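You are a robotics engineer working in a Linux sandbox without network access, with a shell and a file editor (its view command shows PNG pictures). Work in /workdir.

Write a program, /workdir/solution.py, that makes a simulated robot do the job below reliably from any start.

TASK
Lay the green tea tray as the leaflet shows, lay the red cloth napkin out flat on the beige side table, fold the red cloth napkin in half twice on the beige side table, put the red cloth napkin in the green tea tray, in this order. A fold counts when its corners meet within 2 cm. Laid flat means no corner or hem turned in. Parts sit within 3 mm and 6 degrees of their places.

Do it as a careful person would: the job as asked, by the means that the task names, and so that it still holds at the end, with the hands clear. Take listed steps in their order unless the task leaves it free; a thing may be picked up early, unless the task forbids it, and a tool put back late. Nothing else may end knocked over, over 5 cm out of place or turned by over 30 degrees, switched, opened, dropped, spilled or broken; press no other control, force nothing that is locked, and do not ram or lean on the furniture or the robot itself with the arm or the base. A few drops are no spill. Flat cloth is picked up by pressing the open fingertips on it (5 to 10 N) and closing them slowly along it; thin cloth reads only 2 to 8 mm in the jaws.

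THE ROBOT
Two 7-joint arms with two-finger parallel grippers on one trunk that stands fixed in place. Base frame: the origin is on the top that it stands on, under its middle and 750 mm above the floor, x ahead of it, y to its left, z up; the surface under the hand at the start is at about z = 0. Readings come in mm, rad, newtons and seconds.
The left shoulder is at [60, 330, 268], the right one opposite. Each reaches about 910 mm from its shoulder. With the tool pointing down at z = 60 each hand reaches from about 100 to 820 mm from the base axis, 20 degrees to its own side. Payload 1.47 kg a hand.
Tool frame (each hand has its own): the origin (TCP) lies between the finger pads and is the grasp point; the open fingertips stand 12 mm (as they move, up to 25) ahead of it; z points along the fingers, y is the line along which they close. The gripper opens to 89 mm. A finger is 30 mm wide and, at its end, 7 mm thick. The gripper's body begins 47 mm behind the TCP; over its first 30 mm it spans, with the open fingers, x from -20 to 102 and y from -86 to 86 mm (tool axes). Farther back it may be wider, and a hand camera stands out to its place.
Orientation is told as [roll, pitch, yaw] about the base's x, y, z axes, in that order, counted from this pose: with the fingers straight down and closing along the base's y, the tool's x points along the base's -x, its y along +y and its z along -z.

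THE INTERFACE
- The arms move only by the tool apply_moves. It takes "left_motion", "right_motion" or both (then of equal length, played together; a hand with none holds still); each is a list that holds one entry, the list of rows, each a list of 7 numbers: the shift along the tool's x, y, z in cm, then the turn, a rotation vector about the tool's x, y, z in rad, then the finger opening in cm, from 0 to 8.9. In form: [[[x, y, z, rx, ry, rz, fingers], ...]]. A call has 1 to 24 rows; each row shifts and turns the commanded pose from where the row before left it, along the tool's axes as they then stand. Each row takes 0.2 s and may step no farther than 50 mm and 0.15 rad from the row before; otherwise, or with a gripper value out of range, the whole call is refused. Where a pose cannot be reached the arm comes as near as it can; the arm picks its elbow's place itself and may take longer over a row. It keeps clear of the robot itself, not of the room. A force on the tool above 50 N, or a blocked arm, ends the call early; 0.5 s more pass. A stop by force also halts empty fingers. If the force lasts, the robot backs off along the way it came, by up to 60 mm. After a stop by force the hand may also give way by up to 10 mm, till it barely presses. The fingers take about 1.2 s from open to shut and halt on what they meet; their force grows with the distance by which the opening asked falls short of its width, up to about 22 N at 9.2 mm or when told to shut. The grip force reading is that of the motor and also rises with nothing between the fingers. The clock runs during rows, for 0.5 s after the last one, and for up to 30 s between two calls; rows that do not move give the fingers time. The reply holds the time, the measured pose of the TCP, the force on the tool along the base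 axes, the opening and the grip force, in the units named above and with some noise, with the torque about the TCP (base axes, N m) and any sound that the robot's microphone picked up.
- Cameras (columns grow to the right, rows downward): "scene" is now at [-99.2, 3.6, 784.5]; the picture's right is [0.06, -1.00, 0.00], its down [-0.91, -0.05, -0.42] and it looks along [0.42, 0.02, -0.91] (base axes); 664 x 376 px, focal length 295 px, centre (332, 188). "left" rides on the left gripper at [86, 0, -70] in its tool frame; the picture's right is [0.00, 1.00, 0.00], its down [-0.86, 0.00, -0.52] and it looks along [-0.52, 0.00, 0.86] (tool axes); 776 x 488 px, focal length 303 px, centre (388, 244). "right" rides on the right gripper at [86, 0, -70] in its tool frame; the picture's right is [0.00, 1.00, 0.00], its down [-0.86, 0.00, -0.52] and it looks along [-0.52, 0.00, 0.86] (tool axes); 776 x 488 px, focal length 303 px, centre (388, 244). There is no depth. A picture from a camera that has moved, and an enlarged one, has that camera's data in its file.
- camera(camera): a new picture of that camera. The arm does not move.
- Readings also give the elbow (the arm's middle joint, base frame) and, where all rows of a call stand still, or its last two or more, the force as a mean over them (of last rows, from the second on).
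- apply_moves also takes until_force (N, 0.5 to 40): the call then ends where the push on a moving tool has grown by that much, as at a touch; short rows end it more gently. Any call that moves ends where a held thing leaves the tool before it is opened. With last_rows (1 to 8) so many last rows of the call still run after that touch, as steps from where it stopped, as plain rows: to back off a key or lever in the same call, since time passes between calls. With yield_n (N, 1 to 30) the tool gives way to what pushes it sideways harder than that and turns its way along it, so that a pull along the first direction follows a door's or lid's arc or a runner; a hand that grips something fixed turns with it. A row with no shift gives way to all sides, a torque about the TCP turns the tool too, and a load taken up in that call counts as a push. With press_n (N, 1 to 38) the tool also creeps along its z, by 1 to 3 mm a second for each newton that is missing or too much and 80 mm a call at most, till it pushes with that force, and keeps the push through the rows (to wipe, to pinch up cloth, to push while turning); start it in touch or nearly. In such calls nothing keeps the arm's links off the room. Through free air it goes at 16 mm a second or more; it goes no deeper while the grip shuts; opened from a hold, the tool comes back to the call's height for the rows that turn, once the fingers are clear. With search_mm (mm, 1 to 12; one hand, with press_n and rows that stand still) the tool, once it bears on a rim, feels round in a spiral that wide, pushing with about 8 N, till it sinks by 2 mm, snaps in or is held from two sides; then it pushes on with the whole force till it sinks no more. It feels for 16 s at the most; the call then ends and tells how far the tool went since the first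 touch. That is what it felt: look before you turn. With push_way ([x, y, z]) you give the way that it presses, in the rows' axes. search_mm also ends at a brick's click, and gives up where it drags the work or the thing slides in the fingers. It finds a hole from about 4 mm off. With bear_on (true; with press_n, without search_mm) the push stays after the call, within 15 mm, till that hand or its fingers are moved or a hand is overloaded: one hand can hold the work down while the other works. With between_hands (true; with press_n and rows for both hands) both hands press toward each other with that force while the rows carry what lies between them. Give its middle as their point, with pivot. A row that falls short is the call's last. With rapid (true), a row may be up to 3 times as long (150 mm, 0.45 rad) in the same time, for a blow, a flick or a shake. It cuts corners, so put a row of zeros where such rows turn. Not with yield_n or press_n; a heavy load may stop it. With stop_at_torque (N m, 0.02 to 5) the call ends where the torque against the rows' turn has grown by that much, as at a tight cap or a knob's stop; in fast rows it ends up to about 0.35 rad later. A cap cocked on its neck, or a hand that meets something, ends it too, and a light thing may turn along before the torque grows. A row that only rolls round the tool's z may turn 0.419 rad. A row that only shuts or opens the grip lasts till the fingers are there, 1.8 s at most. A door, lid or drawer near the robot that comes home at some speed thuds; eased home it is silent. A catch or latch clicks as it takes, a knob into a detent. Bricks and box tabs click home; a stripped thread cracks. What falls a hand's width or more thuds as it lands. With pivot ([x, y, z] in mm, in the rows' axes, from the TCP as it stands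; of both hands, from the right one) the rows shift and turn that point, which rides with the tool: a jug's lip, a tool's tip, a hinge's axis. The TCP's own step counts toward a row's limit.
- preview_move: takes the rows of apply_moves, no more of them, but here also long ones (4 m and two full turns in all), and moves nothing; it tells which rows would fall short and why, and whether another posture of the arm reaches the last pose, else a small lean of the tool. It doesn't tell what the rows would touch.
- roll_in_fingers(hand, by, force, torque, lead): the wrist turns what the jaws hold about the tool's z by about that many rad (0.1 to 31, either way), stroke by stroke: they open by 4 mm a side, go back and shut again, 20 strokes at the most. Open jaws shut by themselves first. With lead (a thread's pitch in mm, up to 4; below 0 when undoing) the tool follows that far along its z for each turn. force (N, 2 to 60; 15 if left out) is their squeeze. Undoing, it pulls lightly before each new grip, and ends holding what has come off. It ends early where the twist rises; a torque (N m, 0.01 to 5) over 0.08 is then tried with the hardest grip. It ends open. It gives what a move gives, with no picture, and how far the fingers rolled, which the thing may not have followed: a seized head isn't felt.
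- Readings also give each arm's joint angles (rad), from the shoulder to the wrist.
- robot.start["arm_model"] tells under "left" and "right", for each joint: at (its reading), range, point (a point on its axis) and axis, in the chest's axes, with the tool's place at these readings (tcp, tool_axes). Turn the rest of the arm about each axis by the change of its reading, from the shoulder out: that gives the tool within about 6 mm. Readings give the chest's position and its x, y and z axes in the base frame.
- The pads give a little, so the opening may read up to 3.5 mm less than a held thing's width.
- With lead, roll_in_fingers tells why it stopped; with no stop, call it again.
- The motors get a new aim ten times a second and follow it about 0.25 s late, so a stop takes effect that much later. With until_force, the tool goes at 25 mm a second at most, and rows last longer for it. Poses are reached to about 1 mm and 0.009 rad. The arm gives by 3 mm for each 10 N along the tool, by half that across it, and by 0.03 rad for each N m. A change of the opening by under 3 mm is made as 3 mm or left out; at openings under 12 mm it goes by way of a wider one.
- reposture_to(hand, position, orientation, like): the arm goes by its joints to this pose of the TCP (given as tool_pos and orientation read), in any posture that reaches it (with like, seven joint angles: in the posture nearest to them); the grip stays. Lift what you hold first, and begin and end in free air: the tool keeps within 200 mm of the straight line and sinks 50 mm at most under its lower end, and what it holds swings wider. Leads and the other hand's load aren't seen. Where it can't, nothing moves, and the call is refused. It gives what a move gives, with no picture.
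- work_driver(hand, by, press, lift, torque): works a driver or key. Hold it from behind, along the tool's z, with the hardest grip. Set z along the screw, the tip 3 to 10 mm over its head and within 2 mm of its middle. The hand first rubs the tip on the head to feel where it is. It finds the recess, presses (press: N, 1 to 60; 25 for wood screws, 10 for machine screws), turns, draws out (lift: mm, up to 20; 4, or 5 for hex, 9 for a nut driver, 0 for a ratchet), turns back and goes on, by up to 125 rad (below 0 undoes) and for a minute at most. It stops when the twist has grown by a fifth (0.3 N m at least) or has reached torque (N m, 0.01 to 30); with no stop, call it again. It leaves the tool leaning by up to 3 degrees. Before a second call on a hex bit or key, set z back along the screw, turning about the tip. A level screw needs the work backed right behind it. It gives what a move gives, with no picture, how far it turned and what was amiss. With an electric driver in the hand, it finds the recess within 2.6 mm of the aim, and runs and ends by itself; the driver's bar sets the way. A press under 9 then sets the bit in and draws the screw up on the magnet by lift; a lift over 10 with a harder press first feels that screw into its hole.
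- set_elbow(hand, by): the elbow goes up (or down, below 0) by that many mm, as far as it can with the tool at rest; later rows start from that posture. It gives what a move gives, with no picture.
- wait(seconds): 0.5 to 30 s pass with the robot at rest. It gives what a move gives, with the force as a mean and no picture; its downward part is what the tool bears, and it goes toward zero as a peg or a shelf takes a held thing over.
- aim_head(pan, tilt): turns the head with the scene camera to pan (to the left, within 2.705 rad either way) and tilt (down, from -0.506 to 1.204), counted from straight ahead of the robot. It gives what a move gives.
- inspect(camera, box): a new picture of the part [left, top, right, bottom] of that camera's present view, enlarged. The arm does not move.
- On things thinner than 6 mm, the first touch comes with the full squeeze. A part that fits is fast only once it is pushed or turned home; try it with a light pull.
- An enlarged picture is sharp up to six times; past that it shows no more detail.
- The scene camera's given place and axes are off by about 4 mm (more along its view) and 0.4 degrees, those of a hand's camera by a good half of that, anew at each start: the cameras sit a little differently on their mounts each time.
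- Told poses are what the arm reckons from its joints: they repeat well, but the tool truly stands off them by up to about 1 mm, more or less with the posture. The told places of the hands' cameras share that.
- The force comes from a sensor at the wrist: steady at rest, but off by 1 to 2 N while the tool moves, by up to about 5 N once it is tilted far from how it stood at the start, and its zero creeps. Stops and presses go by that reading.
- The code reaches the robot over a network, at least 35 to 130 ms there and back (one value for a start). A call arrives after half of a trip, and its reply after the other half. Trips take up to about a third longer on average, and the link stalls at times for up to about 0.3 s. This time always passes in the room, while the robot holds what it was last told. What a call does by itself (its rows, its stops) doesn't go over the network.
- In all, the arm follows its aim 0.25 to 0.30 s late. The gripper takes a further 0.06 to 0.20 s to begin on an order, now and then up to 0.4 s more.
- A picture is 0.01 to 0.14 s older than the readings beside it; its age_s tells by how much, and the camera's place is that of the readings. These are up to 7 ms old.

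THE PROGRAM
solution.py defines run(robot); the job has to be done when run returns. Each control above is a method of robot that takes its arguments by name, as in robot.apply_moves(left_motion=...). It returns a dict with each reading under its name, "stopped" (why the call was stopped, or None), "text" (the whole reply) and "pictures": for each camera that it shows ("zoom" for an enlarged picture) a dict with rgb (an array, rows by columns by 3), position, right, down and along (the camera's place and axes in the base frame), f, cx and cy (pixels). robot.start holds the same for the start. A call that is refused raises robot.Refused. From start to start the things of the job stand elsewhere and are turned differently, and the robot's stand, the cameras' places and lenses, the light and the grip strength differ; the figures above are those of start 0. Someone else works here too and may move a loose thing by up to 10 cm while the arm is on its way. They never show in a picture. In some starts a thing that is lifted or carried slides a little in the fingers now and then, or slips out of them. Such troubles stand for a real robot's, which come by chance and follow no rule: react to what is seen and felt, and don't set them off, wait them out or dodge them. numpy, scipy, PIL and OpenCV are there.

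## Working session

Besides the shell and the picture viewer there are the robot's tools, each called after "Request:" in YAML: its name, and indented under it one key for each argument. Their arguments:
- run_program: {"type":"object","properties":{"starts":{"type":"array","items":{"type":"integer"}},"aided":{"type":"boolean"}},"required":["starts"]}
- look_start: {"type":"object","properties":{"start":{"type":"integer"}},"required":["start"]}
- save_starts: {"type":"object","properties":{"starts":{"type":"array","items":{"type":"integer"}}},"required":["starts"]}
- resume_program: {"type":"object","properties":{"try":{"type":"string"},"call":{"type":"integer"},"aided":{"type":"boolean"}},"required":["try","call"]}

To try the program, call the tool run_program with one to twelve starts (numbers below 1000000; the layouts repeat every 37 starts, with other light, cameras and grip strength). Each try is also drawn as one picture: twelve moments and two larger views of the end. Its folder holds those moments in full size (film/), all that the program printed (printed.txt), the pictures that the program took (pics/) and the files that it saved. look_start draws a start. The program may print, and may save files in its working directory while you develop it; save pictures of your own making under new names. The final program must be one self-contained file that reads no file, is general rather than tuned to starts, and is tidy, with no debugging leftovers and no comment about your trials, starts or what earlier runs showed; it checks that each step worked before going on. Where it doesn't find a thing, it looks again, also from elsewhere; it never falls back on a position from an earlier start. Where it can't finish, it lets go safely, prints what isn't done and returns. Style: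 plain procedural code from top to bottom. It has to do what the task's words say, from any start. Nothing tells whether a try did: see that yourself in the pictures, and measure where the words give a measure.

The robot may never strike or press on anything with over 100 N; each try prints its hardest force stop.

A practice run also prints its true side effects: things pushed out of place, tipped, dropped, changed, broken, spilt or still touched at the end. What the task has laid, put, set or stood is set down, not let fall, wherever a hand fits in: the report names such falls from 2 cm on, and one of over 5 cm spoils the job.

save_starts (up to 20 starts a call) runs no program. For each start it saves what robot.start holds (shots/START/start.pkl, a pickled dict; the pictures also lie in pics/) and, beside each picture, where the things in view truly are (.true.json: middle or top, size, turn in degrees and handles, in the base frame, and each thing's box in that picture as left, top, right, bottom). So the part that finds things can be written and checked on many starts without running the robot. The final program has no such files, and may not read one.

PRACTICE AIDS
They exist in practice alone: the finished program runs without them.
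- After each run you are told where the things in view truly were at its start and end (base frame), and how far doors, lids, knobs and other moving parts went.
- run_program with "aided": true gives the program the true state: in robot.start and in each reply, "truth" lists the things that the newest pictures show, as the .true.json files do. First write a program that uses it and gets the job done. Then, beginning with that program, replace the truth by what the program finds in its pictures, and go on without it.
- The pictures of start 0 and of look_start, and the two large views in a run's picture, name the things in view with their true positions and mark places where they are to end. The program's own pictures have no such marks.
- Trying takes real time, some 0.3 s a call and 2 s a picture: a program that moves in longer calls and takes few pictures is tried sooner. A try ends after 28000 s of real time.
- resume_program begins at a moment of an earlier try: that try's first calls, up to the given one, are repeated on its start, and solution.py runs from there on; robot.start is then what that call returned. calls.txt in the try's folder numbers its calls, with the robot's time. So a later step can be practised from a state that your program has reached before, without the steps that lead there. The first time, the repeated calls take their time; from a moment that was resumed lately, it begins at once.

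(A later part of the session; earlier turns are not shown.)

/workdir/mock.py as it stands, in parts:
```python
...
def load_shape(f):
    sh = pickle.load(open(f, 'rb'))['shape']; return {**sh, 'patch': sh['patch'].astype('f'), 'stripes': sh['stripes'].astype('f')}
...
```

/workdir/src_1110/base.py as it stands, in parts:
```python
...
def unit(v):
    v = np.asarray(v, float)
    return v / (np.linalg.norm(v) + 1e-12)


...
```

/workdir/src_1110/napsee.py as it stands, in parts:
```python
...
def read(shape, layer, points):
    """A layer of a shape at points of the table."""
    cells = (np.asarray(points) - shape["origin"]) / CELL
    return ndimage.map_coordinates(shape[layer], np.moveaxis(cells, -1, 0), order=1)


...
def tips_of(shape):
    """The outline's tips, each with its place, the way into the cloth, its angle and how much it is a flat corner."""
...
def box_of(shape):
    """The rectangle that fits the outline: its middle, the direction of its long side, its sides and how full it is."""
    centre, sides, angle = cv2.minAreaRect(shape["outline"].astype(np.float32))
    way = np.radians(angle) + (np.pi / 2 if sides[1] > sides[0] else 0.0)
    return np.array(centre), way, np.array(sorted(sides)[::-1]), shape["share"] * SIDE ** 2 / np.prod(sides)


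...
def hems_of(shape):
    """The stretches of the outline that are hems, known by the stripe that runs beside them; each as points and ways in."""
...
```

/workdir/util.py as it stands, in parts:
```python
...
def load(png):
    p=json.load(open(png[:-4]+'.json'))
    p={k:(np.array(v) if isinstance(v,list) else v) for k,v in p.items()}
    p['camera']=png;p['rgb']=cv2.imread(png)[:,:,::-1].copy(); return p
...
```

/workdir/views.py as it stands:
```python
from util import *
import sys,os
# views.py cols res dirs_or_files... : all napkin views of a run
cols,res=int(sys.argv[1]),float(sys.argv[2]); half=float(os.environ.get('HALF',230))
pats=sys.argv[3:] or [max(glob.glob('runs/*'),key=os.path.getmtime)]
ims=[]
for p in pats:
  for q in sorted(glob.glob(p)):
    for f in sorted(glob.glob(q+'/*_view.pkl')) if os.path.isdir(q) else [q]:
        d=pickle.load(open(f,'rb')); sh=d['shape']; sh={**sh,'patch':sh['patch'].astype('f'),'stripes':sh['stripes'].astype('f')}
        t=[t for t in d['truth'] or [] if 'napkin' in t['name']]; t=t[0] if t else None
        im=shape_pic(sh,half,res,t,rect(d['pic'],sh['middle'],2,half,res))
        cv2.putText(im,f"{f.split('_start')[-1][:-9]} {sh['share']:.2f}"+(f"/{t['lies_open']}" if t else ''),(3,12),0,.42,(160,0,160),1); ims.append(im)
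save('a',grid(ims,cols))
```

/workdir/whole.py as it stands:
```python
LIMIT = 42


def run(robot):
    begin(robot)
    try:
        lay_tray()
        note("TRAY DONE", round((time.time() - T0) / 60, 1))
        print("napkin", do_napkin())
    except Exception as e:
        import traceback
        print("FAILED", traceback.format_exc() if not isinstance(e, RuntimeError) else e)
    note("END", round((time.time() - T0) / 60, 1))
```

```bash
cd /workdir && HALF=230 python3 views.py 6 1.45 $(ls runs/070_start7/*view.pkl | tail -6) $(ls runs/070_start36/*view.pkl | tail -6) $(ls runs/070_start10/*view.pkl | tail -9 | head -6) $(ls runs/070_start30/*view.pkl | tail -8 | head -6)
```

```text
(no output)
```

View /workdir/v/a.png

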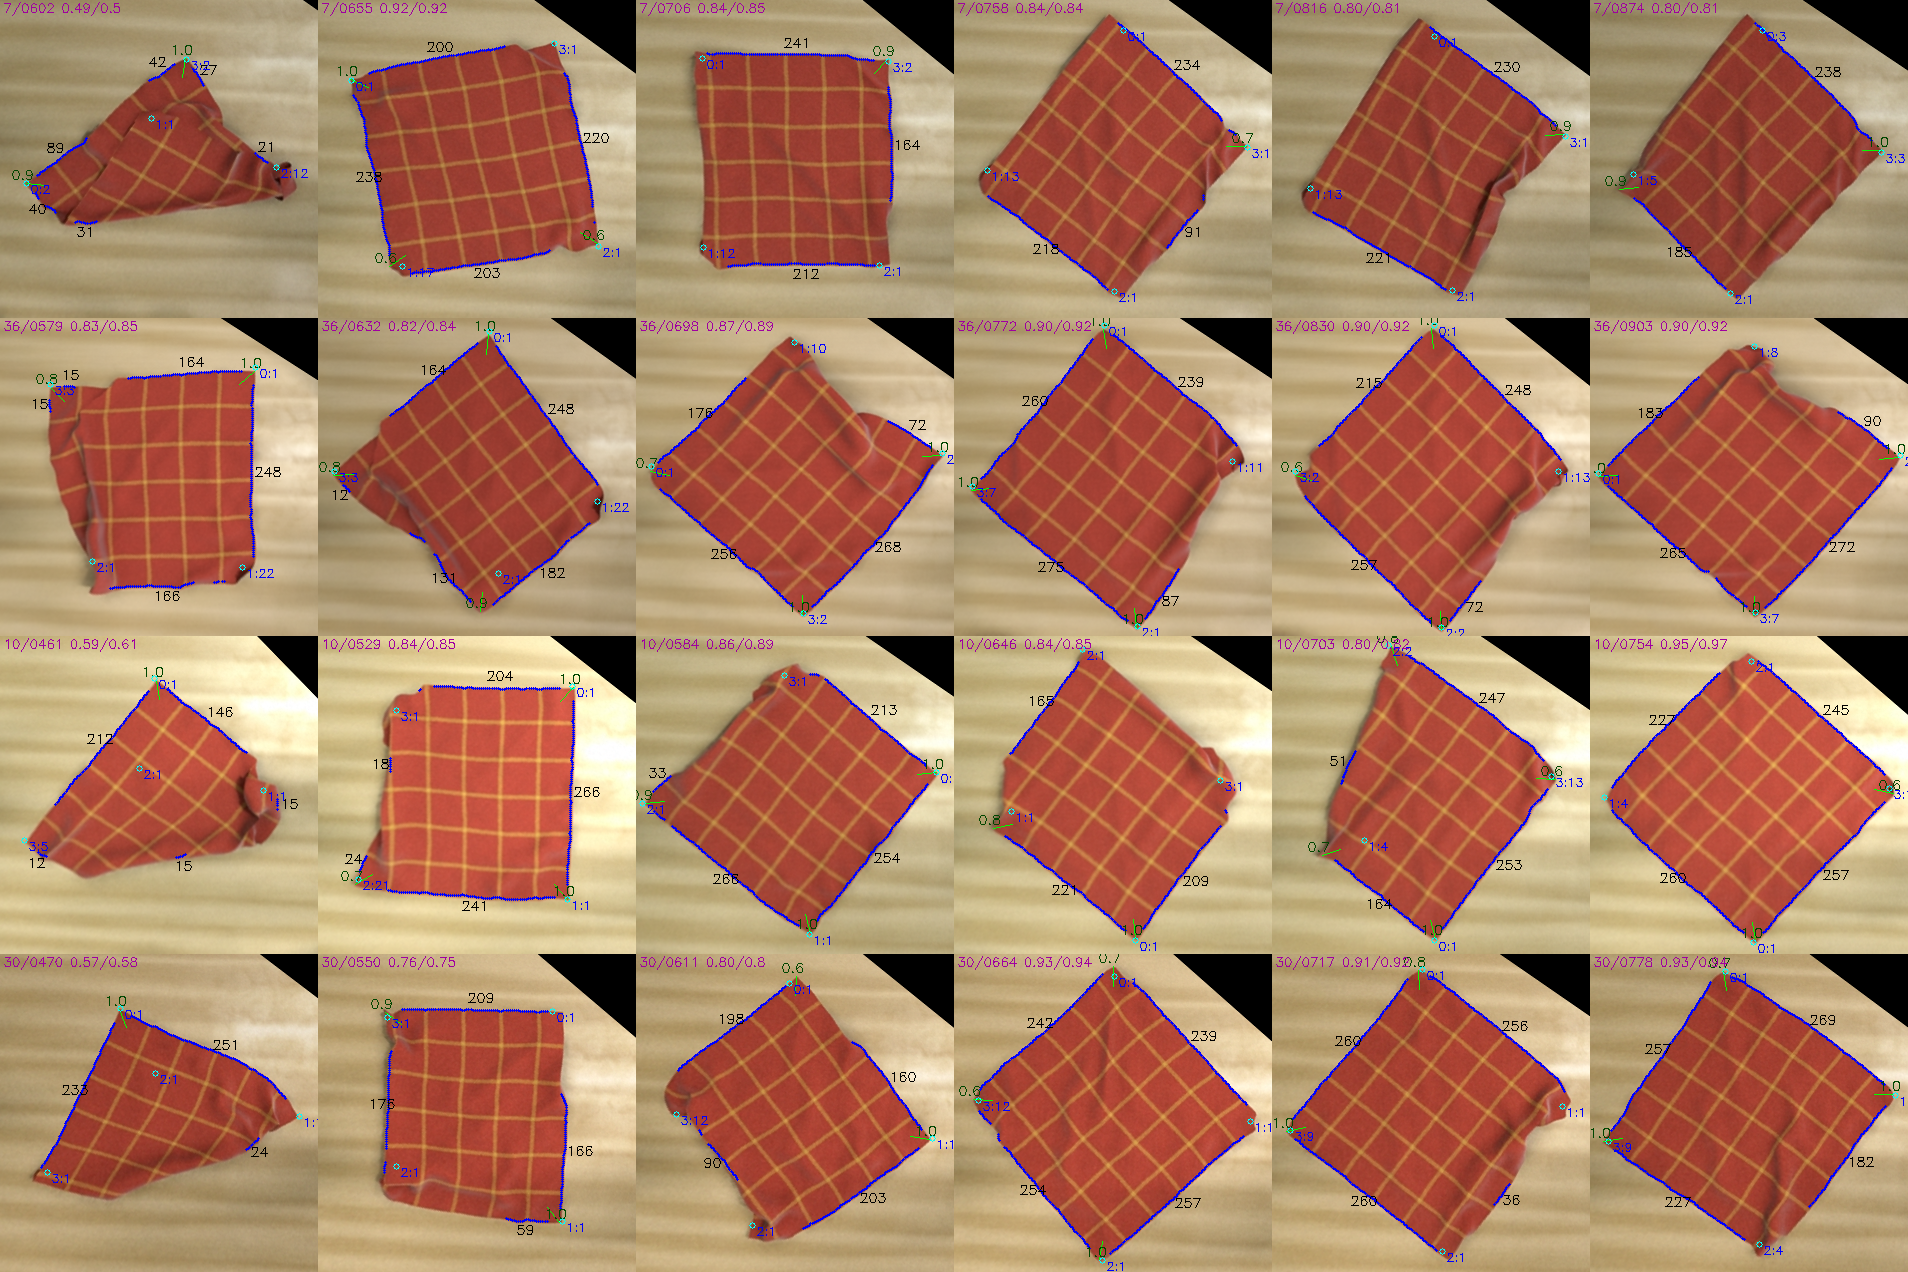

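```bash
cd /workdir && cat > t28.py <<'E'
exec(open('/workdir/mock.py').read())
import cv2
def flaws(d):
    sh=d['shape']; sh={**sh,'patch':sh['patch'].astype('f'),'stripes':sh['stripes'].astype('f')}
    t=[t for t in d['truth'] if 'napkin' in t['name']][0]; c=np.array(t['own_corners'])
    runs=[0]*4
    for h in hems_of(sh):
        for p in h['points']:
            k=np.argmin([abs(np.cross(unit(c[(i+1)%4,:2]-c[i,:2]),p-c[i,:2])) for i in range(4)]); runs[k]+=3
    return t['lies_open'],runs,c
for s in (0,1,3,4,6,7,9,10,14,23,30,36):
    log=open(f'/workdir/runs/070_start{s}/log.txt').read().split('\n')
    views=sorted(glob.glob(f'/workdir/runs/070_start{s}/*_view.pkl')); T=[int(os.path.basename(v)[:4]) for v in views]
    for l in log:
        if 'SPREAD_BY_HEM' in l:
            t=int(l.split()[0]); i=int(np.argmin(abs(np.array(T)-t)))
            if i+1>=len(views): continue
            a,b=(flaws(pickle.load(open(views[k],'rb'))) for k in (i,i+1))
            P=np.array([[float(x) for x in m] for m in re.findall(r'array\(\[ *([-\d.]+), *([-\d.]+) *\]',l)]); c=a[2]
            k=int(np.argmin([np.linalg.norm((c[j,:2]+c[(j+1)%4,:2])/2-P.mean(0)) for j in range(4)]))
            print(s,t,'held',k,re.findall(r"'(\w+)'",l),a[0],np.roll(a[1],-k),'->',b[0],np.roll(b[1],-k),'z',np.roll(b[2][:,2],-k).astype(int))
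E
python3 t28.py 2>/dev/null
```

```text
0 527 held 1 ['corner', 'corner'] 0.72 [255 138  24 138] -> 0.96 [273 234 261 264] z [1 1 5 2]
1 520 held 3 ['corner', 'corner'] 0.65 [231 204  21  66] -> 0.85 [189 267 225  21] z [2 2 1 2]
1 583 held 1 ['hem', 'corner'] 0.85 [225  21 189 267] -> 0.89 [192  18 273 267] z [ 2 14  3  3]
1 633 held 0 ['corner', 'corner'] 0.89 [267 192  18 273] -> 0.98 [270 225 270 273] z [2 1 1 2]
1 691 held 2 ['corner', 'corner'] 0.98 [270 273 270 225] -> 0.99 [276 270 273 270] z [1 2 1 6]
3 503 held 3 ['corner', 'corner'] 0.61 [252 165 114  60] -> 0.97 [273 264 258 270] z [ 4  1  5 15]
3 564 held 1 ['corner', 'corner'] 0.97 [258 270 273 264] -> 0.98 [273 270 276 258] z [3 1 5 1]
3 615 held 2 ['corner', 'corner'] 0.98 [270 276 258 273] -> 0.97 [267 225 264 273] z [1 3 1 3]
3 690 held 0 ['corner', 'corner'] 0.97 [264 273 267 225] -> 0.96 [249 270 267 204] z [1 2 1 3]
3 742 held 2 ['corner', 'corner'] 0.96 [267 204 249 270] -> 0.97 [252 210 261 273] z [1 7 5 2]
3 806 held 3 ['corner', 'corner'] 0.97 [210 261 273 252] -> 0.98 [198 267 273 234] z [3 1 1 1]
3 874 held 1 ['corner', 'corner'] 0.98 [273 234 198 267] -> 0.41 [ 27 129  24  42] z [1 1 5 7]
4 604 held 2 ['corner', 'corner'] 0.84 [270 213   0 198] -> 0.94 [240 273 279 132] z [ 1 10  1 17]
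4 662 held 0 ['corner', 'corner'] 0.94 [279 132 240 273] -> 0.91 [261   0 273 276] z [ 1  4  1 11]
4 714 held 2 ['corner', 'hem'] 0.91 [273 276 261   0] -> 0.98 [279 276 261  75] z [1 9 1 3]
4 776 held 0 ['corner', 'hem'] 0.98 [261  75 279 276] -> 0.97 [270  27 273 279] z [1 1 1 9]
4 846 held 2 ['corner', 'corner'] 0.97 [273 279 270  27] -> 0.96 [279 273 270 210] z [1 8 1 1]
6 651 held 3 ['corner', 'corner'] 0.49 [252  60  36  39] -> 0.96 [270 261 264 270] z [3 1 1 2]
7 472 held 0 ['corner', 'hem'] 0.42 [156 165  24  45] -> 0.46 [129  54 171  48] z [ 1  1 16  1]
7 656 held 1 ['hem', 'corner'] 0.92 [204 204 204 246] -> 0.85 [216 168 246   0] z [12  1  2  1]
7 706 held 3 ['hem', 'corner'] 0.85 [246   0 216 168] -> 0.84 [216   6 222  81] z [ 1  1 13  1]
7 759 held 3 ['hem', 'corner'] 0.84 [216   6 222  81] -> 0.81 [222  12 225   0] z [ 1  1 13  1]
7 816 held 1 ['hem', 'hem'] 0.81 [225   0 222  12] -> 0.81 [189   0 243   0] z [5 1 3 3]
9 478 held 2 ['hem', 'corner'] 0.4 [189  15   0   0] -> 0.42 [144  18  90   0] z [8 7 1 1]
9 839 held 0 ['corner', 'hem'] 0.51 [ 51  87 132 111] -> 0.84 [264  60   0 255] z [1 2 1 6]
10 461 held 3 ['hem', 'corner'] 0.61 [207 135  27  45] -> 0.85 [192 270 246  48] z [ 1  1  1 21]
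10 529 held 1 ['corner', 'corner'] 0.85 [246  48 192 270] -> 0.89 [258  36 210 258] z [1 1 1 1]
10 584 held 0 ['corner', 'corner'] 0.89 [258 258  36 210] -> 0.85 [201 192   6 189] z [1 1 1 1]
10 646 held 0 ['corner', 'corner'] 0.85 [201 192   6 189] -> 0.82 [114 108 252 258] z [ 1  4  2 13]
10 704 held 2 ['corner', 'corner'] 0.82 [252 258 114 108] -> 0.97 [249 261 264 231] z [ 1 14  1  4]
10 755 held 3 ['corner', 'corner'] 0.97 [261 264 231 249] -> 0.98 [273 261 270 255] z [13  1  3  1]
10 820 held 1 ['hem', 'corner'] 0.98 [270 255 273 261] -> 0.98 [243 264 273 255] z [ 1  1 13  1]
10 880 held 3 ['corner', 'corner'] 0.98 [273 255 243 264] -> 0.98 [273 270 261 255] z [14  1  1  3]
14 492 held 3 ['corner', 'corner'] 0.46 [252  51   0  39] -> 0.95 [273 270 276 270] z [3 1 1 1]
14 909 held 3 ['corner', 'corner'] 0.53 [150  57  93  78] -> 0.96 [270 273 279 258] z [1 1 1 1]
23 620 held 0 ['corner', 'corner'] 0.6 [258  45  54 204] -> 0.93 [255 264 240 174] z [ 1  1  1 17]
30 470 held 3 ['hem', 'corner'] 0.58 [234 234  30  24] -> 0.75 [213 171  81 144] z [1 1 1 1]
30 550 held 3 ['corner', 'hem'] 0.75 [213 171  81 144] -> 0.8 [198 165 207  81] z [12  1  1  1]
30 611 held 0 ['corner', 'corner'] 0.8 [165 207  81 198] -> 0.94 [246 261 234 243] z [ 1  1  1 12]
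30 664 held 2 ['corner', 'corner'] 0.94 [234 243 246 261] -> 0.92 [264 264 252  48] z [1 9 1 1]
30 718 held 2 ['corner', 'hem'] 0.92 [264 264 252  48] -> 0.94 [231 261 273 186] z [4 9 1 1]
30 778 held 0 ['corner', 'corner'] 0.94 [273 186 231 261] -> 0.95 [264 168 240 270] z [1 1 1 9]
30 834 held 3 ['corner', 'corner'] 0.95 [270 264 168 240] -> 0.98 [276 267 267 267] z [9 1 1 1]
36 527 held 0 ['corner', 'corner'] 0.49 [141  42  21 177] -> 0.85 [252 120  39 186] z [ 1 22  1  3]
36 580 held 3 ['corner', 'corner'] 0.85 [186 252 120  39] -> 0.84 [168 252 177 138] z [ 3  1 22  1]
36 633 held 0 ['corner', 'hem'] 0.84 [252 177 138 168] -> 0.89 [180  75 273 261] z [ 1 10  5  2]
36 698 held 2 ['corner', 'corner'] 0.89 [273 261 180  75] -> 0.92 [279 264 228 105] z [ 1  7  1 11]
36 772 held 2 ['corner', 'corner'] 0.92 [279 264 228 105] -> 0.92 [261 219 243  84] z [ 2  2  1 13]
36 831 held 0 ['corner', 'hem'] 0.92 [243  84 261 219] -> 0.92 [186  93 276 258] z [1 8 1 7]
```

```bash
cd /workdir && cat > t29.py <<'E'
exec(open('/workdir/mock.py').read())
import cv2
rows=[]
for f in sorted(glob.glob('/workdir/runs/070_start*/*_view.pkl')+glob.glob('/workdir/runs/069_start*/*_view.pkl')):
    d=pickle.load(open(f,'rb')); t=[t for t in d['truth'] if 'napkin' in t['name']]
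    if not t or t[0]['lies_open']<0.91: continue
    t=t[0]; sh=load_shape(f); c=np.array(t['own_corners'])
    mid,way,sides,full=box_of(sh)
    tips=tips_of(sh); P=[min(tips,key=lambda q:np.linalg.norm(q['p']-k[:2])) for k in c]
    dist=lambda Q:[int(np.linalg.norm(Q[i]-Q[j])) for i,j in ((0,1),(1,2),(2,3),(3,0),(0,2),(1,3))]
    hem=sum(len(h['points']) for h in hems_of(sh))*3
    rows.append((t['lies_open'],f"{f[-22:-9]} {t['lies_open']} sh {sh['share']:.3f} full {full:.3f} box {sides.round()} hem {hem} true {dist(c[:,:2])} z {c[:,2].astype(int)} seen {dist([q['p'] for q in P])} sq {[round(float(q['square']),1) for q in P]} an {[int(np.degrees(q['angle'])) for q in P]}"))
for r in sorted(rows): print(r[1])
E
python3 t29.py
```

```text
0_start4/0713 0.91 sh 0.903 full 0.918 box [317. 307.] hem 810 true [306, 281, 307, 309, 430, 421] z [ 1  4  1 11] seen [305, 281, 308, 312, 428, 424] sq [1.0, 0.3, 0.4, 1.0] an [102, 92, 101, 100]
0_start7/0655 0.92 sh 0.922 full 0.934 box [314. 311.] hem 858 true [278, 285, 300, 298, 431, 390] z [ 1 17  1  1] seen [276, 302, 298, 298, 428, 402] sq [1.0, 0.6, 0.6, 0.5] an [99, 127, 108, 96]
_start30/0717 0.92 sh 0.913 full 0.949 box [311. 307.] hem 828 true [284, 273, 281, 301, 409, 396] z [1 1 1 9] seen [300, 266, 298, 302, 420, 404] sq [0.8, 0.2, 0.2, 1.0] an [120, 124, 97, 111]
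_start36/0772 0.92 sh 0.900 full 0.907 box [314. 313.] hem 876 true [270, 276, 314, 301, 439, 378] z [ 1 11  1  7] seen [279, 288, 311, 301, 435, 397] sq [1.0, 0.5, 1.0, 1.0] an [113, 110, 105, 104]
_start36/0830 0.92 sh 0.904 full 0.907 box [315. 314.] hem 807 true [278, 282, 309, 292, 438, 381] z [ 1 13  2  2] seen [284, 295, 308, 290, 437, 395] sq [1.0, 0.2, 1.0, 0.6] an [112, 118, 103, 108]
_start36/0903 0.92 sh 0.898 full 0.905 box [314. 313.] hem 813 true [292, 264, 309, 303, 438, 386] z [1 8 1 7] seen [299, 255, 311, 303, 436, 388] sq [1.0, 0.2, 1.0, 1.0] an [103, 129, 104, 103]
_start23/0689 0.93 sh 0.907 full 0.957 box [308. 306.] hem 933 true [280, 301, 287, 279, 407, 404] z [ 1  1  1 17] seen [291, 296, 299, 284, 412, 416] sq [0.5, 1.0, 1.0, 0.5] an [109, 97, 99, 117]
0_start4/0661 0.94 sh 0.930 full 0.934 box [316. 313.] hem 924 true [309, 294, 260, 306, 399, 426] z [ 1 17  1 10] seen [312, 300, 278, 309, 413, 434] sq [1.0, 1.0, 0.2, 1.0] an [97, 93, 87, 92]
_start30/0664 0.94 sh 0.933 full 0.943 box [314. 312.] hem 984 true [287, 295, 293, 266, 412, 395] z [ 1  1  1 12] seen [312, 293, 296, 280, 425, 410] sq [0.7, 0.5, 1.0, 0.6] an [109, 127, 106, 122]
_start30/0778 0.94 sh 0.932 full 0.942 box [313. 313.] hem 951 true [304, 290, 265, 299, 398, 421] z [1 1 4 9] seen [303, 305, 278, 301, 414, 426] sq [0.7, 1.0, 0.3, 1.0] an [120, 116, 85, 97]
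_start14/0553 0.95 sh 0.949 full 0.943 box [317. 315.] hem 1089 true [307, 310, 305, 305, 432, 437] z [1 1 1 3] seen [306, 310, 304, 309, 431, 438] sq [1.0, 1.0, 1.0, 1.0] an [96, 101, 97, 95]
_start30/0834 0.95 sh 0.942 full 0.955 box [315. 310.] hem 942 true [300, 281, 272, 302, 408, 409] z [1 1 1 9] seen [313, 289, 288, 305, 424, 421] sq [1.0, 0.5, 0.2, 1.0] an [107, 128, 98, 99]
0_start0/0593 0.96 sh 0.943 full 0.960 box [313. 311.] hem 1032 true [302, 313, 308, 304, 435, 433] z [2 1 1 5] seen [298, 307, 303, 301, 428, 428] sq [1.0, 1.0, 1.0, 1.0] an [97, 102, 108, 90]
0_start3/0741 0.96 sh 0.915 full 0.959 box [308. 307.] hem 990 true [278, 311, 312, 302, 415, 436] z [1 2 1 3] seen [284, 305, 305, 297, 416, 426] sq [0.4, 1.0, 1.0, 1.0] an [111, 97, 96, 96]
0_start4/0917 0.96 sh 0.956 full 0.959 box [317. 312.] hem 1032 true [308, 299, 310, 305, 439, 426] z [1 1 1 8] seen [307, 297, 312, 308, 438, 428] sq [1.0, 0.9, 0.9, 1.0] an [102, 109, 106, 97]
0_start6/0722 0.96 sh 0.944 full 0.963 box [313. 311.] hem 1065 true [298, 308, 308, 308, 429, 434] z [1 1 2 3] seen [296, 304, 306, 304, 425, 431] sq [1.0, 1.0, 1.0, 1.0] an [102, 100, 101, 101]
_start14/0959 0.96 sh 0.964 full 0.944 box [320. 316.] hem 1080 true [308, 312, 291, 308, 445, 416] z [1 1 1 1] seen [307, 311, 298, 302, 445, 417] sq [1.0, 1.0, 1.0, 0.2] an [105, 101, 103, 128]
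0_start3/0563 0.97 sh 0.921 full 0.958 box [310. 307.] hem 1065 true [308, 298, 308, 313, 425, 442] z [ 1  5 15  4] seen [300, 296, 304, 305, 420, 433] sq [1.0, 1.0, 1.0, 1.0] an [101, 98, 95, 97]
0_start3/0689 0.97 sh 0.925 full 0.959 box [312. 307.] hem 1029 true [307, 314, 312, 300, 441, 431] z [1 3 1 3] seen [297, 307, 304, 293, 429, 420] sq [1.0, 1.0, 1.0, 1.0] an [106, 100, 94, 93]
0_start3/0806 0.97 sh 0.927 full 0.964 box [309. 309.] hem 996 true [308, 312, 314, 294, 439, 430] z [5 2 1 7] seen [300, 307, 308, 288, 429, 422] sq [1.0, 1.0, 1.0, 1.0] an [98, 98, 99, 94]
0_start4/0846 0.97 sh 0.959 full 0.965 box [317. 311.] hem 849 true [307, 295, 310, 311, 436, 429] z [1 1 1 9] seen [305, 293, 311, 313, 433, 431] sq [1.0, 0.7, 0.9, 1.0] an [106, 109, 102, 97]
_start10/0754 0.97 sh 0.947 full 0.965 box [312. 312.] hem 1005 true [301, 289, 271, 297, 408, 412] z [ 1  4  1 14] seen [301, 293, 292, 294, 419, 415] sq [1.0, 0.3, 0.2, 0.6] an [105, 134, 114, 125]
0_start1/0690 0.98 sh 0.950 full 0.962 box [314. 312.] hem 1038 true [310, 292, 307, 314, 441, 424] z [2 1 1 2] seen [305, 292, 304, 311, 436, 421] sq [1.0, 0.3, 1.0, 1.0] an [96, 108, 96, 101]
0_start3/0615 0.98 sh 0.932 full 0.965 box [311. 308.] hem 1077 true [301, 315, 313, 316, 438, 443] z [1 3 1 5] seen [294, 307, 305, 310, 427, 434] sq [1.0, 1.0, 1.0, 1.0] an [101, 96, 97, 95]
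0_start3/0874 0.98 sh 0.925 full 0.958 box [311. 308.] hem 972 true [310, 315, 310, 294, 442, 427] z [1 1 1 3] seen [303, 309, 301, 287, 431, 417] sq [1.0, 1.0, 1.0, 0.9] an [97, 101, 96, 94]
0_start4/0776 0.98 sh 0.966 full 0.961 box [318. 314.] hem 891 true [305, 291, 313, 307, 441, 419] z [1 3 1 9] seen [304, 290, 313, 311, 439, 422] sq [1.0, 0.3, 1.0, 1.0] an [101, 100, 105, 94]
_start10/0820 0.98 sh 0.959 full 0.973 box [315. 310.] hem 1059 true [301, 302, 290, 305, 433, 414] z [ 1  3  1 13] seen [296, 304, 287, 310, 428, 420] sq [1.0, 0.5, 0.6, 1.0] an [100, 129, 119, 120]
_start10/0880 0.98 sh 0.953 full 0.964 box [315. 312.] hem 1035 true [294, 296, 299, 305, 441, 404] z [ 1  1  1 13] seen [308, 289, 303, 307, 434, 419] sq [1.0, 0.5, 1.0, 0.8] an [96, 128, 107, 123]
_start10/0932 0.98 sh 0.955 full 0.965 box [314. 313.] hem 1059 true [302, 302, 296, 304, 439, 412] z [ 1  1  3 14] seen [303, 299, 294, 312, 436, 418] sq [1.0, 0.6, 1.0, 0.7] an [98, 128, 102, 126]
_start30/0894 0.98 sh 0.978 full 0.973 box [317. 315.] hem 1077 true [306, 303, 306, 311, 436, 432] z [1 1 1 9] seen [311, 299, 307, 312, 434, 435] sq [1.0, 0.7, 0.8, 1.0] an [99, 123, 120, 100]
0_start1/0759 0.99 sh 0.961 full 0.977 box [313. 312.] hem 1089 true [311, 305, 315, 312, 446, 434] z [1 6 1 2] seen [308, 304, 311, 306, 439, 431] sq [1.0, 1.0, 1.0, 1.0] an [97, 101, 99, 98]
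```

```bash
cd /workdir && cat src/tray.py
```

```text
# ---------------------------------------------------------------- the tea things

def find_table_and_tray():
    """Look round with the head; returns about where the tray is."""
    extents, tray = [], None
    for pan, tilt in ((0.0, 1.1), (0.35, 1.0), (-0.35, 1.0), (-0.6, 1.15)):
        call("aim_head", pan=pan, tilt=tilt)
        table, spot = table_and_tray(picture("scene"))
        extents += list(table or [])
        tray = spot if tray is None else tray
        if extents and tray is not None and np.ptp(extents, axis=0)[1] > 750:
            break
    if not extents or tray is None:
        raise RuntimeError("the table and the tray were not found")
    now["table"] = np.min(extents, 0), np.max(extents, 0)
    return tray


def find_row(near):
    """Find the rings with the right hand's camera, and correct that camera by views from both ends of the row."""
    views, rows = [], []
    rise("right", 170.0)
    for yaw, shift, z in ((1.3, (-20, 0), 170), (-1.3, (-20, 0), 170), (-0.9, (-100, 40), 260), (0.9, (-100, -40), 260)):
        near = rows[0][:2] if rows else near
        spot = at(near + shift, z)
        travel("right", spot, easy_yaw("right", spot, yaw))
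        pic = picture("right")
        row = find_rings(pic, near)
        if row is not None:
            views.append(remounted(pic, -now["mount"].get("right", np.zeros(6))))
            rows.append(row)
            now["row"] = row
        if len(views) >= 2:
            mount, row, misfit = calibrate(views, rows)
            note("calibrated", mount, row, misfit)
            if misfit < 0.35:
                now["mount"]["right"], now["row"] = mount, row
                break
    if not rows:
        raise RuntimeError("the tray's rings were not found")


def on_tray(xy, margin=0.0):
    """Whether points lie within the tray's outline, widened by a margin."""
    x, y, way = now["row"]
    d = np.asarray(xy)[..., :2] - [x, y]
    return (abs(d @ heading(way) + RING_AHEAD) < TRAY[0] + margin) & (abs(d @ heading(way + np.pi / 2)) < TRAY[1] + margin)


def wanted(kind):
    return [k for k, _ in SETTING].count(kind) - [p["kind"] for p in now["laid"]].count(kind)


def notice(pic):
    """Bring the list of parts that are yet to be laid up to date; returns those seen in this picture."""
    lo, hi = now["table"]
    near = pic["position"][:2]
    span = 1.6 * pic["position"][2]
    lo, hi = np.maximum([60, lo[1]], near - span), np.minimum(hi, near + span)
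    seen = [p for p in find_parts(pic, PARTS, lo, hi) if all(np.linalg.norm(p["foot"][:2] - q["foot"][:2]) > 50 for q in now["laid"])]
    seen = [p for p in seen if p["score"] > 0.6 and (p["foot"][0] < now["row"][0] + 50 or p["foot"][1] > now["row"][1] + 140)]
    for p in seen:
        if on_tray(p["foot"]):
            p["foot"] = fit_rims(pic, PARTS[p["kind"]]["rims"], at(p["foot"], TRAY_FLOOR))[0]
    unseen = [p for p in now["parts"] if all(np.linalg.norm(p["foot"] - q["foot"]) > 40 for q in seen)]
    unseen.sort(key=lambda p: -np.linalg.norm(project(pic, p["foot"]) - [pic["cx"], pic["cy"] - 60]))
    now["parts"] = [p for kind in PARTS for p in [q for q in seen + unseen if q["kind"] == kind][:wanted(kind)]]
    grid = mesh(lo, hi, 12.0, 20.0)
    values, visible = sample(pic, grid, tints(pic))
    red = grid[visible & (values[..., 1] > 0.5)][:, :2]
    hidden = [xy for xy in now["cloth"] if not sample(pic, at(xy, 20.0)[None])[1][0]]
    now["cloth"] = hidden + list(red)
    return seen


def survey(kind=None):
    """Look over the table until the parts that are still wanted, or one of the given kind, are known."""
    hi, row = now["table"][1], now["row"]
    for hand, spot, wish in (("left", (hi[0] - 300, hi[1] - 210, 370), 0.0), ("left", (hi[0] - 300, hi[1] - 420, 370), 0.0),
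                             ("left", (hi[0] - 330, hi[1] - 300, 370), -1.6), ("left", (hi[0] - 330, hi[1] - 300, 370), 1.6),
                             ("right", (row[0] - 110, row[1] + 250, 330), 1.2), ("right", (row[0] - 110, row[1], 300), 1.2)):
        take_turn(hand)
        rise(hand, HOVER)
        travel(hand, np.array(spot), easy_yaw(hand, spot, wish), grip=OPEN)
        notice(picture(hand))
        kinds = [p["kind"] for p in now["parts"]]
        if kind in kinds or all(kinds.count(k) == wanted(k) for k in PARTS):
            return True
    return False


def holds(hand, kind):
    return abs(width(hand) - PARTS[kind]["width"]) < 5


def take(hand, kind, foot, yaw, gap, lift=22.0):
    """From above a part: go down round it, grip it and lift it a little. Returns where its foot is in the tool's axes."""
    shape = PARTS[kind]
    z = foot[2] + shape["tips"] + tips_ahead(shape["width"])
    move({hand: [{"p": at(foot, position(hand)[2]), "yaw": yaw, "grip": gap}, {"p": at(foot, foot[2] + shape["height"] + 32)}]})
    blocked = go(hand, p=at(foot, z), step=5, options={"until_force": 6.0})["stopped"]
    if not blocked:
        offset = attitude(hand).T @ (foot - position(hand))
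        go(hand, grip=shape["width"] + 3.0)
        go(hand, grip=max(shape["width"] - 12.0, 0.0))
        if holds(hand, kind):
            go(hand, p=position(hand) + [0, 0, lift], step=12)
        if holds(hand, kind):
            return offset * [1, 0, 1]
    note("take failed", blocked, width(hand))
    let_go(hand, gap)
    return None


def let_go(hand, gap):
    go(hand, grip=gap)
    p = position(hand)
    move({hand: [{"p": p + [0, 0, 20], "step": 10}, {"p": at(p, max(HOVER, p[2] + 60))}]})


def pick(hand, part):
    """Pick up a part after looking again from right above it. Returns its foot in the tool's axes, or None.

    Close to a wall the hand leans away from it, and only moves the part into the open.
    """
    kind, things = part["kind"], obstacles(but=part)
    gap = min(PARTS[kind]["width"] + 22.0, OPEN)
    grasp = part["foot"] + [0, 0, PARTS[kind]["tips"] + tips_ahead(gap)]
    take_turn(hand)
    tilt, yaw = 0.0, roomy_yaw(hand, grasp, gap, things)
    if room(grasp, yaw, gap, things[things[:, 3] > 500]) < 18:
        tilt, yaw = max((tilt, yaw), (0.3, roomy_yaw(hand, grasp, gap, things, 0.3)), key=lambda c: room(grasp, c[1], gap, things, c[0]) + 10 * c[0])
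    rise(hand, HOVER)
    travel(hand, at(grasp, HOVER), yaw, then=[{"p": grasp}], lean=lean_to(yaw, -tilt), grip=OPEN)
    seen = [p for p in notice(picture(hand)) if p["kind"] == kind and np.linalg.norm(p["foot"] - part["foot"]) < 15]
    now["parts"] = [p for p in now["parts"] if p is not part and not any(p is q for q in seen)]
    if not seen:
        return None
    check(kind, seen[0]["foot"], (tilt, room(at(seen[0]["foot"], grasp[2]), yaw, gap, obstacles(), tilt)))
    offset = take(hand, kind, seen[0]["foot"], yaw, gap)
    if offset is None:
        notice(picture(hand))
    elif tilt:
        return move_off_wall(hand, kind, offset, gap)
    return offset


def move_off_wall(hand, kind, offset, gap):
    """Stand a held part down again a little way from the wall, without turning the hand."""
    foot, yaw, things = at(position(hand) + attitude(hand) @ offset, 0.0), yaw_and_lean(hand)[0], obstacles()
    grasp = position(hand) - [0, 0, 22]

    def merit(shift):
        free = min(room(grasp + k * shift, yaw, gap, things[things[:, 3] < 500], 0.3) for k in (0.5, 1.0))
        alone = (np.linalg.norm(things[:, :2] - (foot + shift)[:2], axis=1) - things[:, 2]).min()
        return min(free, 12) + min(alone, 55) + min(*(now["table"][1] - (foot + shift)[:2]), 110) - 0.05 * np.linalg.norm(shift)

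    shift = max((s for s in mesh((-100, -90), (1, 91), 10.0, 0.0).reshape(-1, 3) if turnable(hand, grasp + s, yaw, 0.25)), key=merit)
    go(hand, p=position(hand) + shift, step=20)
    if holds(hand, kind) and set_down(hand, kind, offset, foot + shift) is not None:
        now["parts"].append({"kind": kind, "foot": foot + shift, "score": 1.0})
        return let_go(hand, gap)
    look_for_lost(hand)


def carry(hand, kind, offset, xy, yaw, height):
    """Carry a part to a point, no higher than the things along the way ask for. Returns whether it is still held."""
    here, things = position(hand), obstacles()
    things = things[things[:, 3] < 100]
    line = np.vstack([np.linspace(a, b, 20) for a, b in pairs([s[:2] for s in plan(hand, route(hand, at(xy, here[2]), yaw))])])
    near = np.linalg.norm(things[:, None, :2] - line, axis=-1).min(1) - things[:, 2]
    under = max(np.max(things[near < 75, 3], initial=0.0), np.max(things[near < 140, 3], initial=0.0) - offset[2] - 42)
    z = max(under + 18, height) + offset[2]
    go(hand, p=at(here, z), step=25)
    if holds(hand, kind):
        travel(hand, at(xy, z), yaw)
    return holds(hand, kind)


def set_down(hand, kind, offset, foot):
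    """Lower a held part until it stands at foot. Returns how far above that it met something (None: it is gone)."""
    p = foot - attitude(hand) @ offset
    go(hand, p=p + [0, 0, 4], step=4, options={"until_force": 4.0})
    if not now["reply"]["stopped"]:
        go(hand, p=p - [0, 0, 6], step=1.0, options={"until_force": 3.0})
    return position(hand)[2] - p[2] if holds(hand, kind) else None


def look_for_lost(hand):
    """After a part has left the fingers: look at where it was."""
    note("LOST", position(hand))
    go(hand, p=at(position(hand), HOVER + 60), grip=OPEN)
    notice(keep("lost%d" % now["reply"]["clock"], picture(hand)))


def stand_aside(hand, kind, offset):
    """Stand a held part on a free spot that both hands reach."""
    things, row = obstacles(), now["row"]
    best = np.array([390.0, max(row[1] + 280, -60.0)])
    spots = mesh(best - [90, 50], best + [110, 130], 20.0, 0.0).reshape(-1, 3)
    spots = [s for s in spots if max(reach(h, s) for h in HANDS) < REACH - 30]
    spot = max(spots, key=lambda s: min((np.linalg.norm(things[:, :2] - s[:2], axis=1) - things[:, 2]).min(), 140) - 0.05 * np.linalg.norm(s[:2] - best))
    yaw = roomy_yaw(hand, at(spot, offset[2]), OPEN, things)
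    if carry(hand, kind, offset, spot[:2], yaw, 22.0 if hand == "left" else 38.0):
        go(hand, p=at(spot, offset[2] + 18), step=20)
        if set_down(hand, kind, offset, spot) is not None:
            now["parts"].append({"kind": kind, "foot": spot, "score": 1.0})
            return let_go(hand, min(PARTS[kind]["width"] + 22.0, OPEN))
    look_for_lost(hand)


def fetch(kind):
    """Get a part of this kind into the right hand; returns its foot in the tool's axes."""
    for _ in range(10):
        part = min((p for p in now["parts"] if p["kind"] == kind), key=lambda p: reach("right", p["foot"]), default=None)
        if part is None:
            if not survey(kind):
                raise RuntimeError(f"no upright {kind} was found")
            continue
        hand = "right" if part["foot"][1] < now["row"][1] + 470 and reach("right", part["foot"]) < REACH else "left"
        offset = pick(hand, part)
        if offset is not None and hand == "right":
            return offset
        if offset is not None:
            stand_aside("left", kind, offset)
    raise RuntimeError(f"the {kind} could not be picked up")


def ring_yaw(ring):
    """The fingers close across the row, and the camera is on the side away from the pot."""
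    return now["row"][2] + (np.pi / 2 if ring == 0 else -np.pi / 2)


def seat(kind, ring):
    """Where a part's foot belongs: on its ring, or between that and the middle of the part under it."""
    under = [p["off"] for p in now["laid"] if p["ring"] == ring and p["kind"] == PARTS[kind].get("on")]
    return ring_feet(now["row"])[ring] + at(0.7 * under[0] if under else (0, 0), PARTS[kind]["seat"])


def seat_held(kind, foot, offset):
    """From above its place, set the right hand's part down there; if it does not go home, stand it aside."""
    top = foot - attitude("right") @ offset + [0, 0, PARTS[kind]["sink"] + 5]
    move({"right": [{"p": at(top, position("right")[2]), "step": 30}, {"p": top, "step": 15}]})
    high = set_down("right", kind, offset, foot) if holds("right", kind) else None
    note("set down", kind, high, force("right"))
    if high is None:
        look_for_lost("right")
    elif high > (2.2 if "on" in PARTS[kind] else 9.0):
        go("right", p=top + [0, 0, 10], step=10)
        stand_aside("right", kind, offset + [0, 0, 2])
    else:
        let_go("right", PARTS[kind]["width"] + 7.0)
        return True
    return False


def place(kind, ring, offset):
    """Carry the right hand's part to its place, if the tray still lies as it did. Returns whether it was let go there."""
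    front = ring_feet(now["row"])[ring][:2] - 100 * heading(now["row"][2])
    if not carry("right", kind, offset, front, ring_yaw(ring), 40.0):
        look_for_lost("right")
        return False
    pic = picture("right")
    fits = [(*fit_rims(pic, RING, foot), foot) for foot in ring_feet(now["row"])]
    note("front", [(seen[:2] - foot[:2], round(share, 2)) for seen, share, foot in fits])
    if not any(share > 0.35 and np.linalg.norm(seen - foot) < 3 for seen, share, foot in fits):
        stand_aside("right", kind, offset)
        look_at_tray_again()
        return False
    rise("right", seat(kind, ring)[2] + PARTS[kind]["sink"] + 15 + offset[2])
    return seat_held(kind, seat(kind, ring), offset)


def look_at_tray_again():
    park("right")
    find_row(find_table_and_tray() + RING_AHEAD * heading(0.0))
    for part in now["laid"]:
        part["foot"] = at(ring_feet(now["row"])[part["ring"]], part["foot"][2])


def sight(kind, ring):
    """From above a ring: the foot of the part on it, and how far that is off the ring's middle; None if it is not there."""
    for _ in range(2):
        foot, yaw = seat(kind, ring), ring_yaw(ring)
        travel("right", at(foot - 45 * tool(yaw)[:, 0], HOVER + 15), yaw)
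        pic = keep("sight%d" % now["reply"]["clock"], picture("right"))
        middle, share = fit_rims(pic, RING, ring_feet(now["row"])[ring])
        if share > 0.3:
            seen = find_near(pic, kind, foot, 22.0)
            note("sight", kind, (middle - ring_feet(now["row"])[ring])[:2], share, seen if seen is None else (seen - middle)[:2])
            check(kind, ring_feet(now["row"])[ring], "vs ring")
            now["row"][:2] += (middle - ring_feet(now["row"])[ring])[:2]
            return None if seen is None else (seen, (seen - middle)[:2])
        look_at_tray_again()
    return None


def true_up(kind, ring):
    """Measure a part against its ring, and take and set it again while it is off. Returns how far off it stays."""
    for allowed in (1.6, 1.8, 2.1, 2.6):
        seen = sight(kind, ring)
        if seen is None:
            notice(picture("right"))
            return None
        foot, off = seen
        if np.linalg.norm(off) < allowed:
            return off
        offset = take("right", kind, foot, ring_yaw(ring), PARTS[kind]["width"] + 9.0, PARTS[kind]["sink"] + 5)
        if offset is not None and not seat_held(kind, seat(kind, ring), offset):
            return None
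    raise RuntimeError(f"the {kind} does not sit on its place")


def lay(kind, ring):
    for _ in range(6):
        off = true_up(kind, ring) if place(kind, ring, fetch(kind)) else None
        if off is not None:
            return now["laid"].append({"kind": kind, "ring": ring, "foot": seat(kind, ring), "off": off})
    raise RuntimeError(f"the {kind} could not be set on its place")


def lay_tray():
    for hand in HANDS:
        straighten(hand)
    find_row(find_table_and_tray() + RING_AHEAD * heading(0.0))
    survey()
    for kind, ring in SETTING:
        lay(kind, ring)
```

```bash
cd /workdir && ls && wc -l src/*.py lib.py whole.py exp_valley.py exp_carry.py && cat build.sh
```

```text
__pycache__
build.sh
exp.py
exp_carry.py
exp_valley.py
kin.py
kin2.py
last.sh
leaf.py
lib.py
lib_old.py
mock.py
mont.py
own.py
pics
pk.py
runs
seq.py
sheet.py
shots
show.py
side.sh
solution.py
src
src_0810
src_0910
src_1000
src_1110
stack.py
start0
strip.sh
t1.py
t10.py
t11.py
t12.py
t13.py
t14.py
t15.py
t16.py
t17.py
t18.py
t19.py
t2.py
t20.py
t21.py
t22.py
t23.py
t24.py
t25.py
t26.py
t27.py
t28.py
t29.py
t3.py
t4.py
t5.py
t6.py
t7.py
t8.py
t9.py
tl.py
util.py
v
views.py
whole.py
  188 src/arm.py
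  230 src/base.py
  411 src/cloth.py
   82 src/dev.py
  180 src/fold.py
  120 src/napsee.py
  233 src/see.py
  329 src/tray.py
   40 lib.py
   13 whole.py
   61 exp_valley.py
   67 exp_carry.py
 1954 total
#!/bin/bash
cd /workdir; cat src/base.py src/see.py src/napsee.py src/arm.py src/tray.py src/cloth.py $(ls src/fold.py 2>/dev/null) src/dev.py lib.py ${1:-exp.py} > solution.py; python3 -m py_compile solution.py
```

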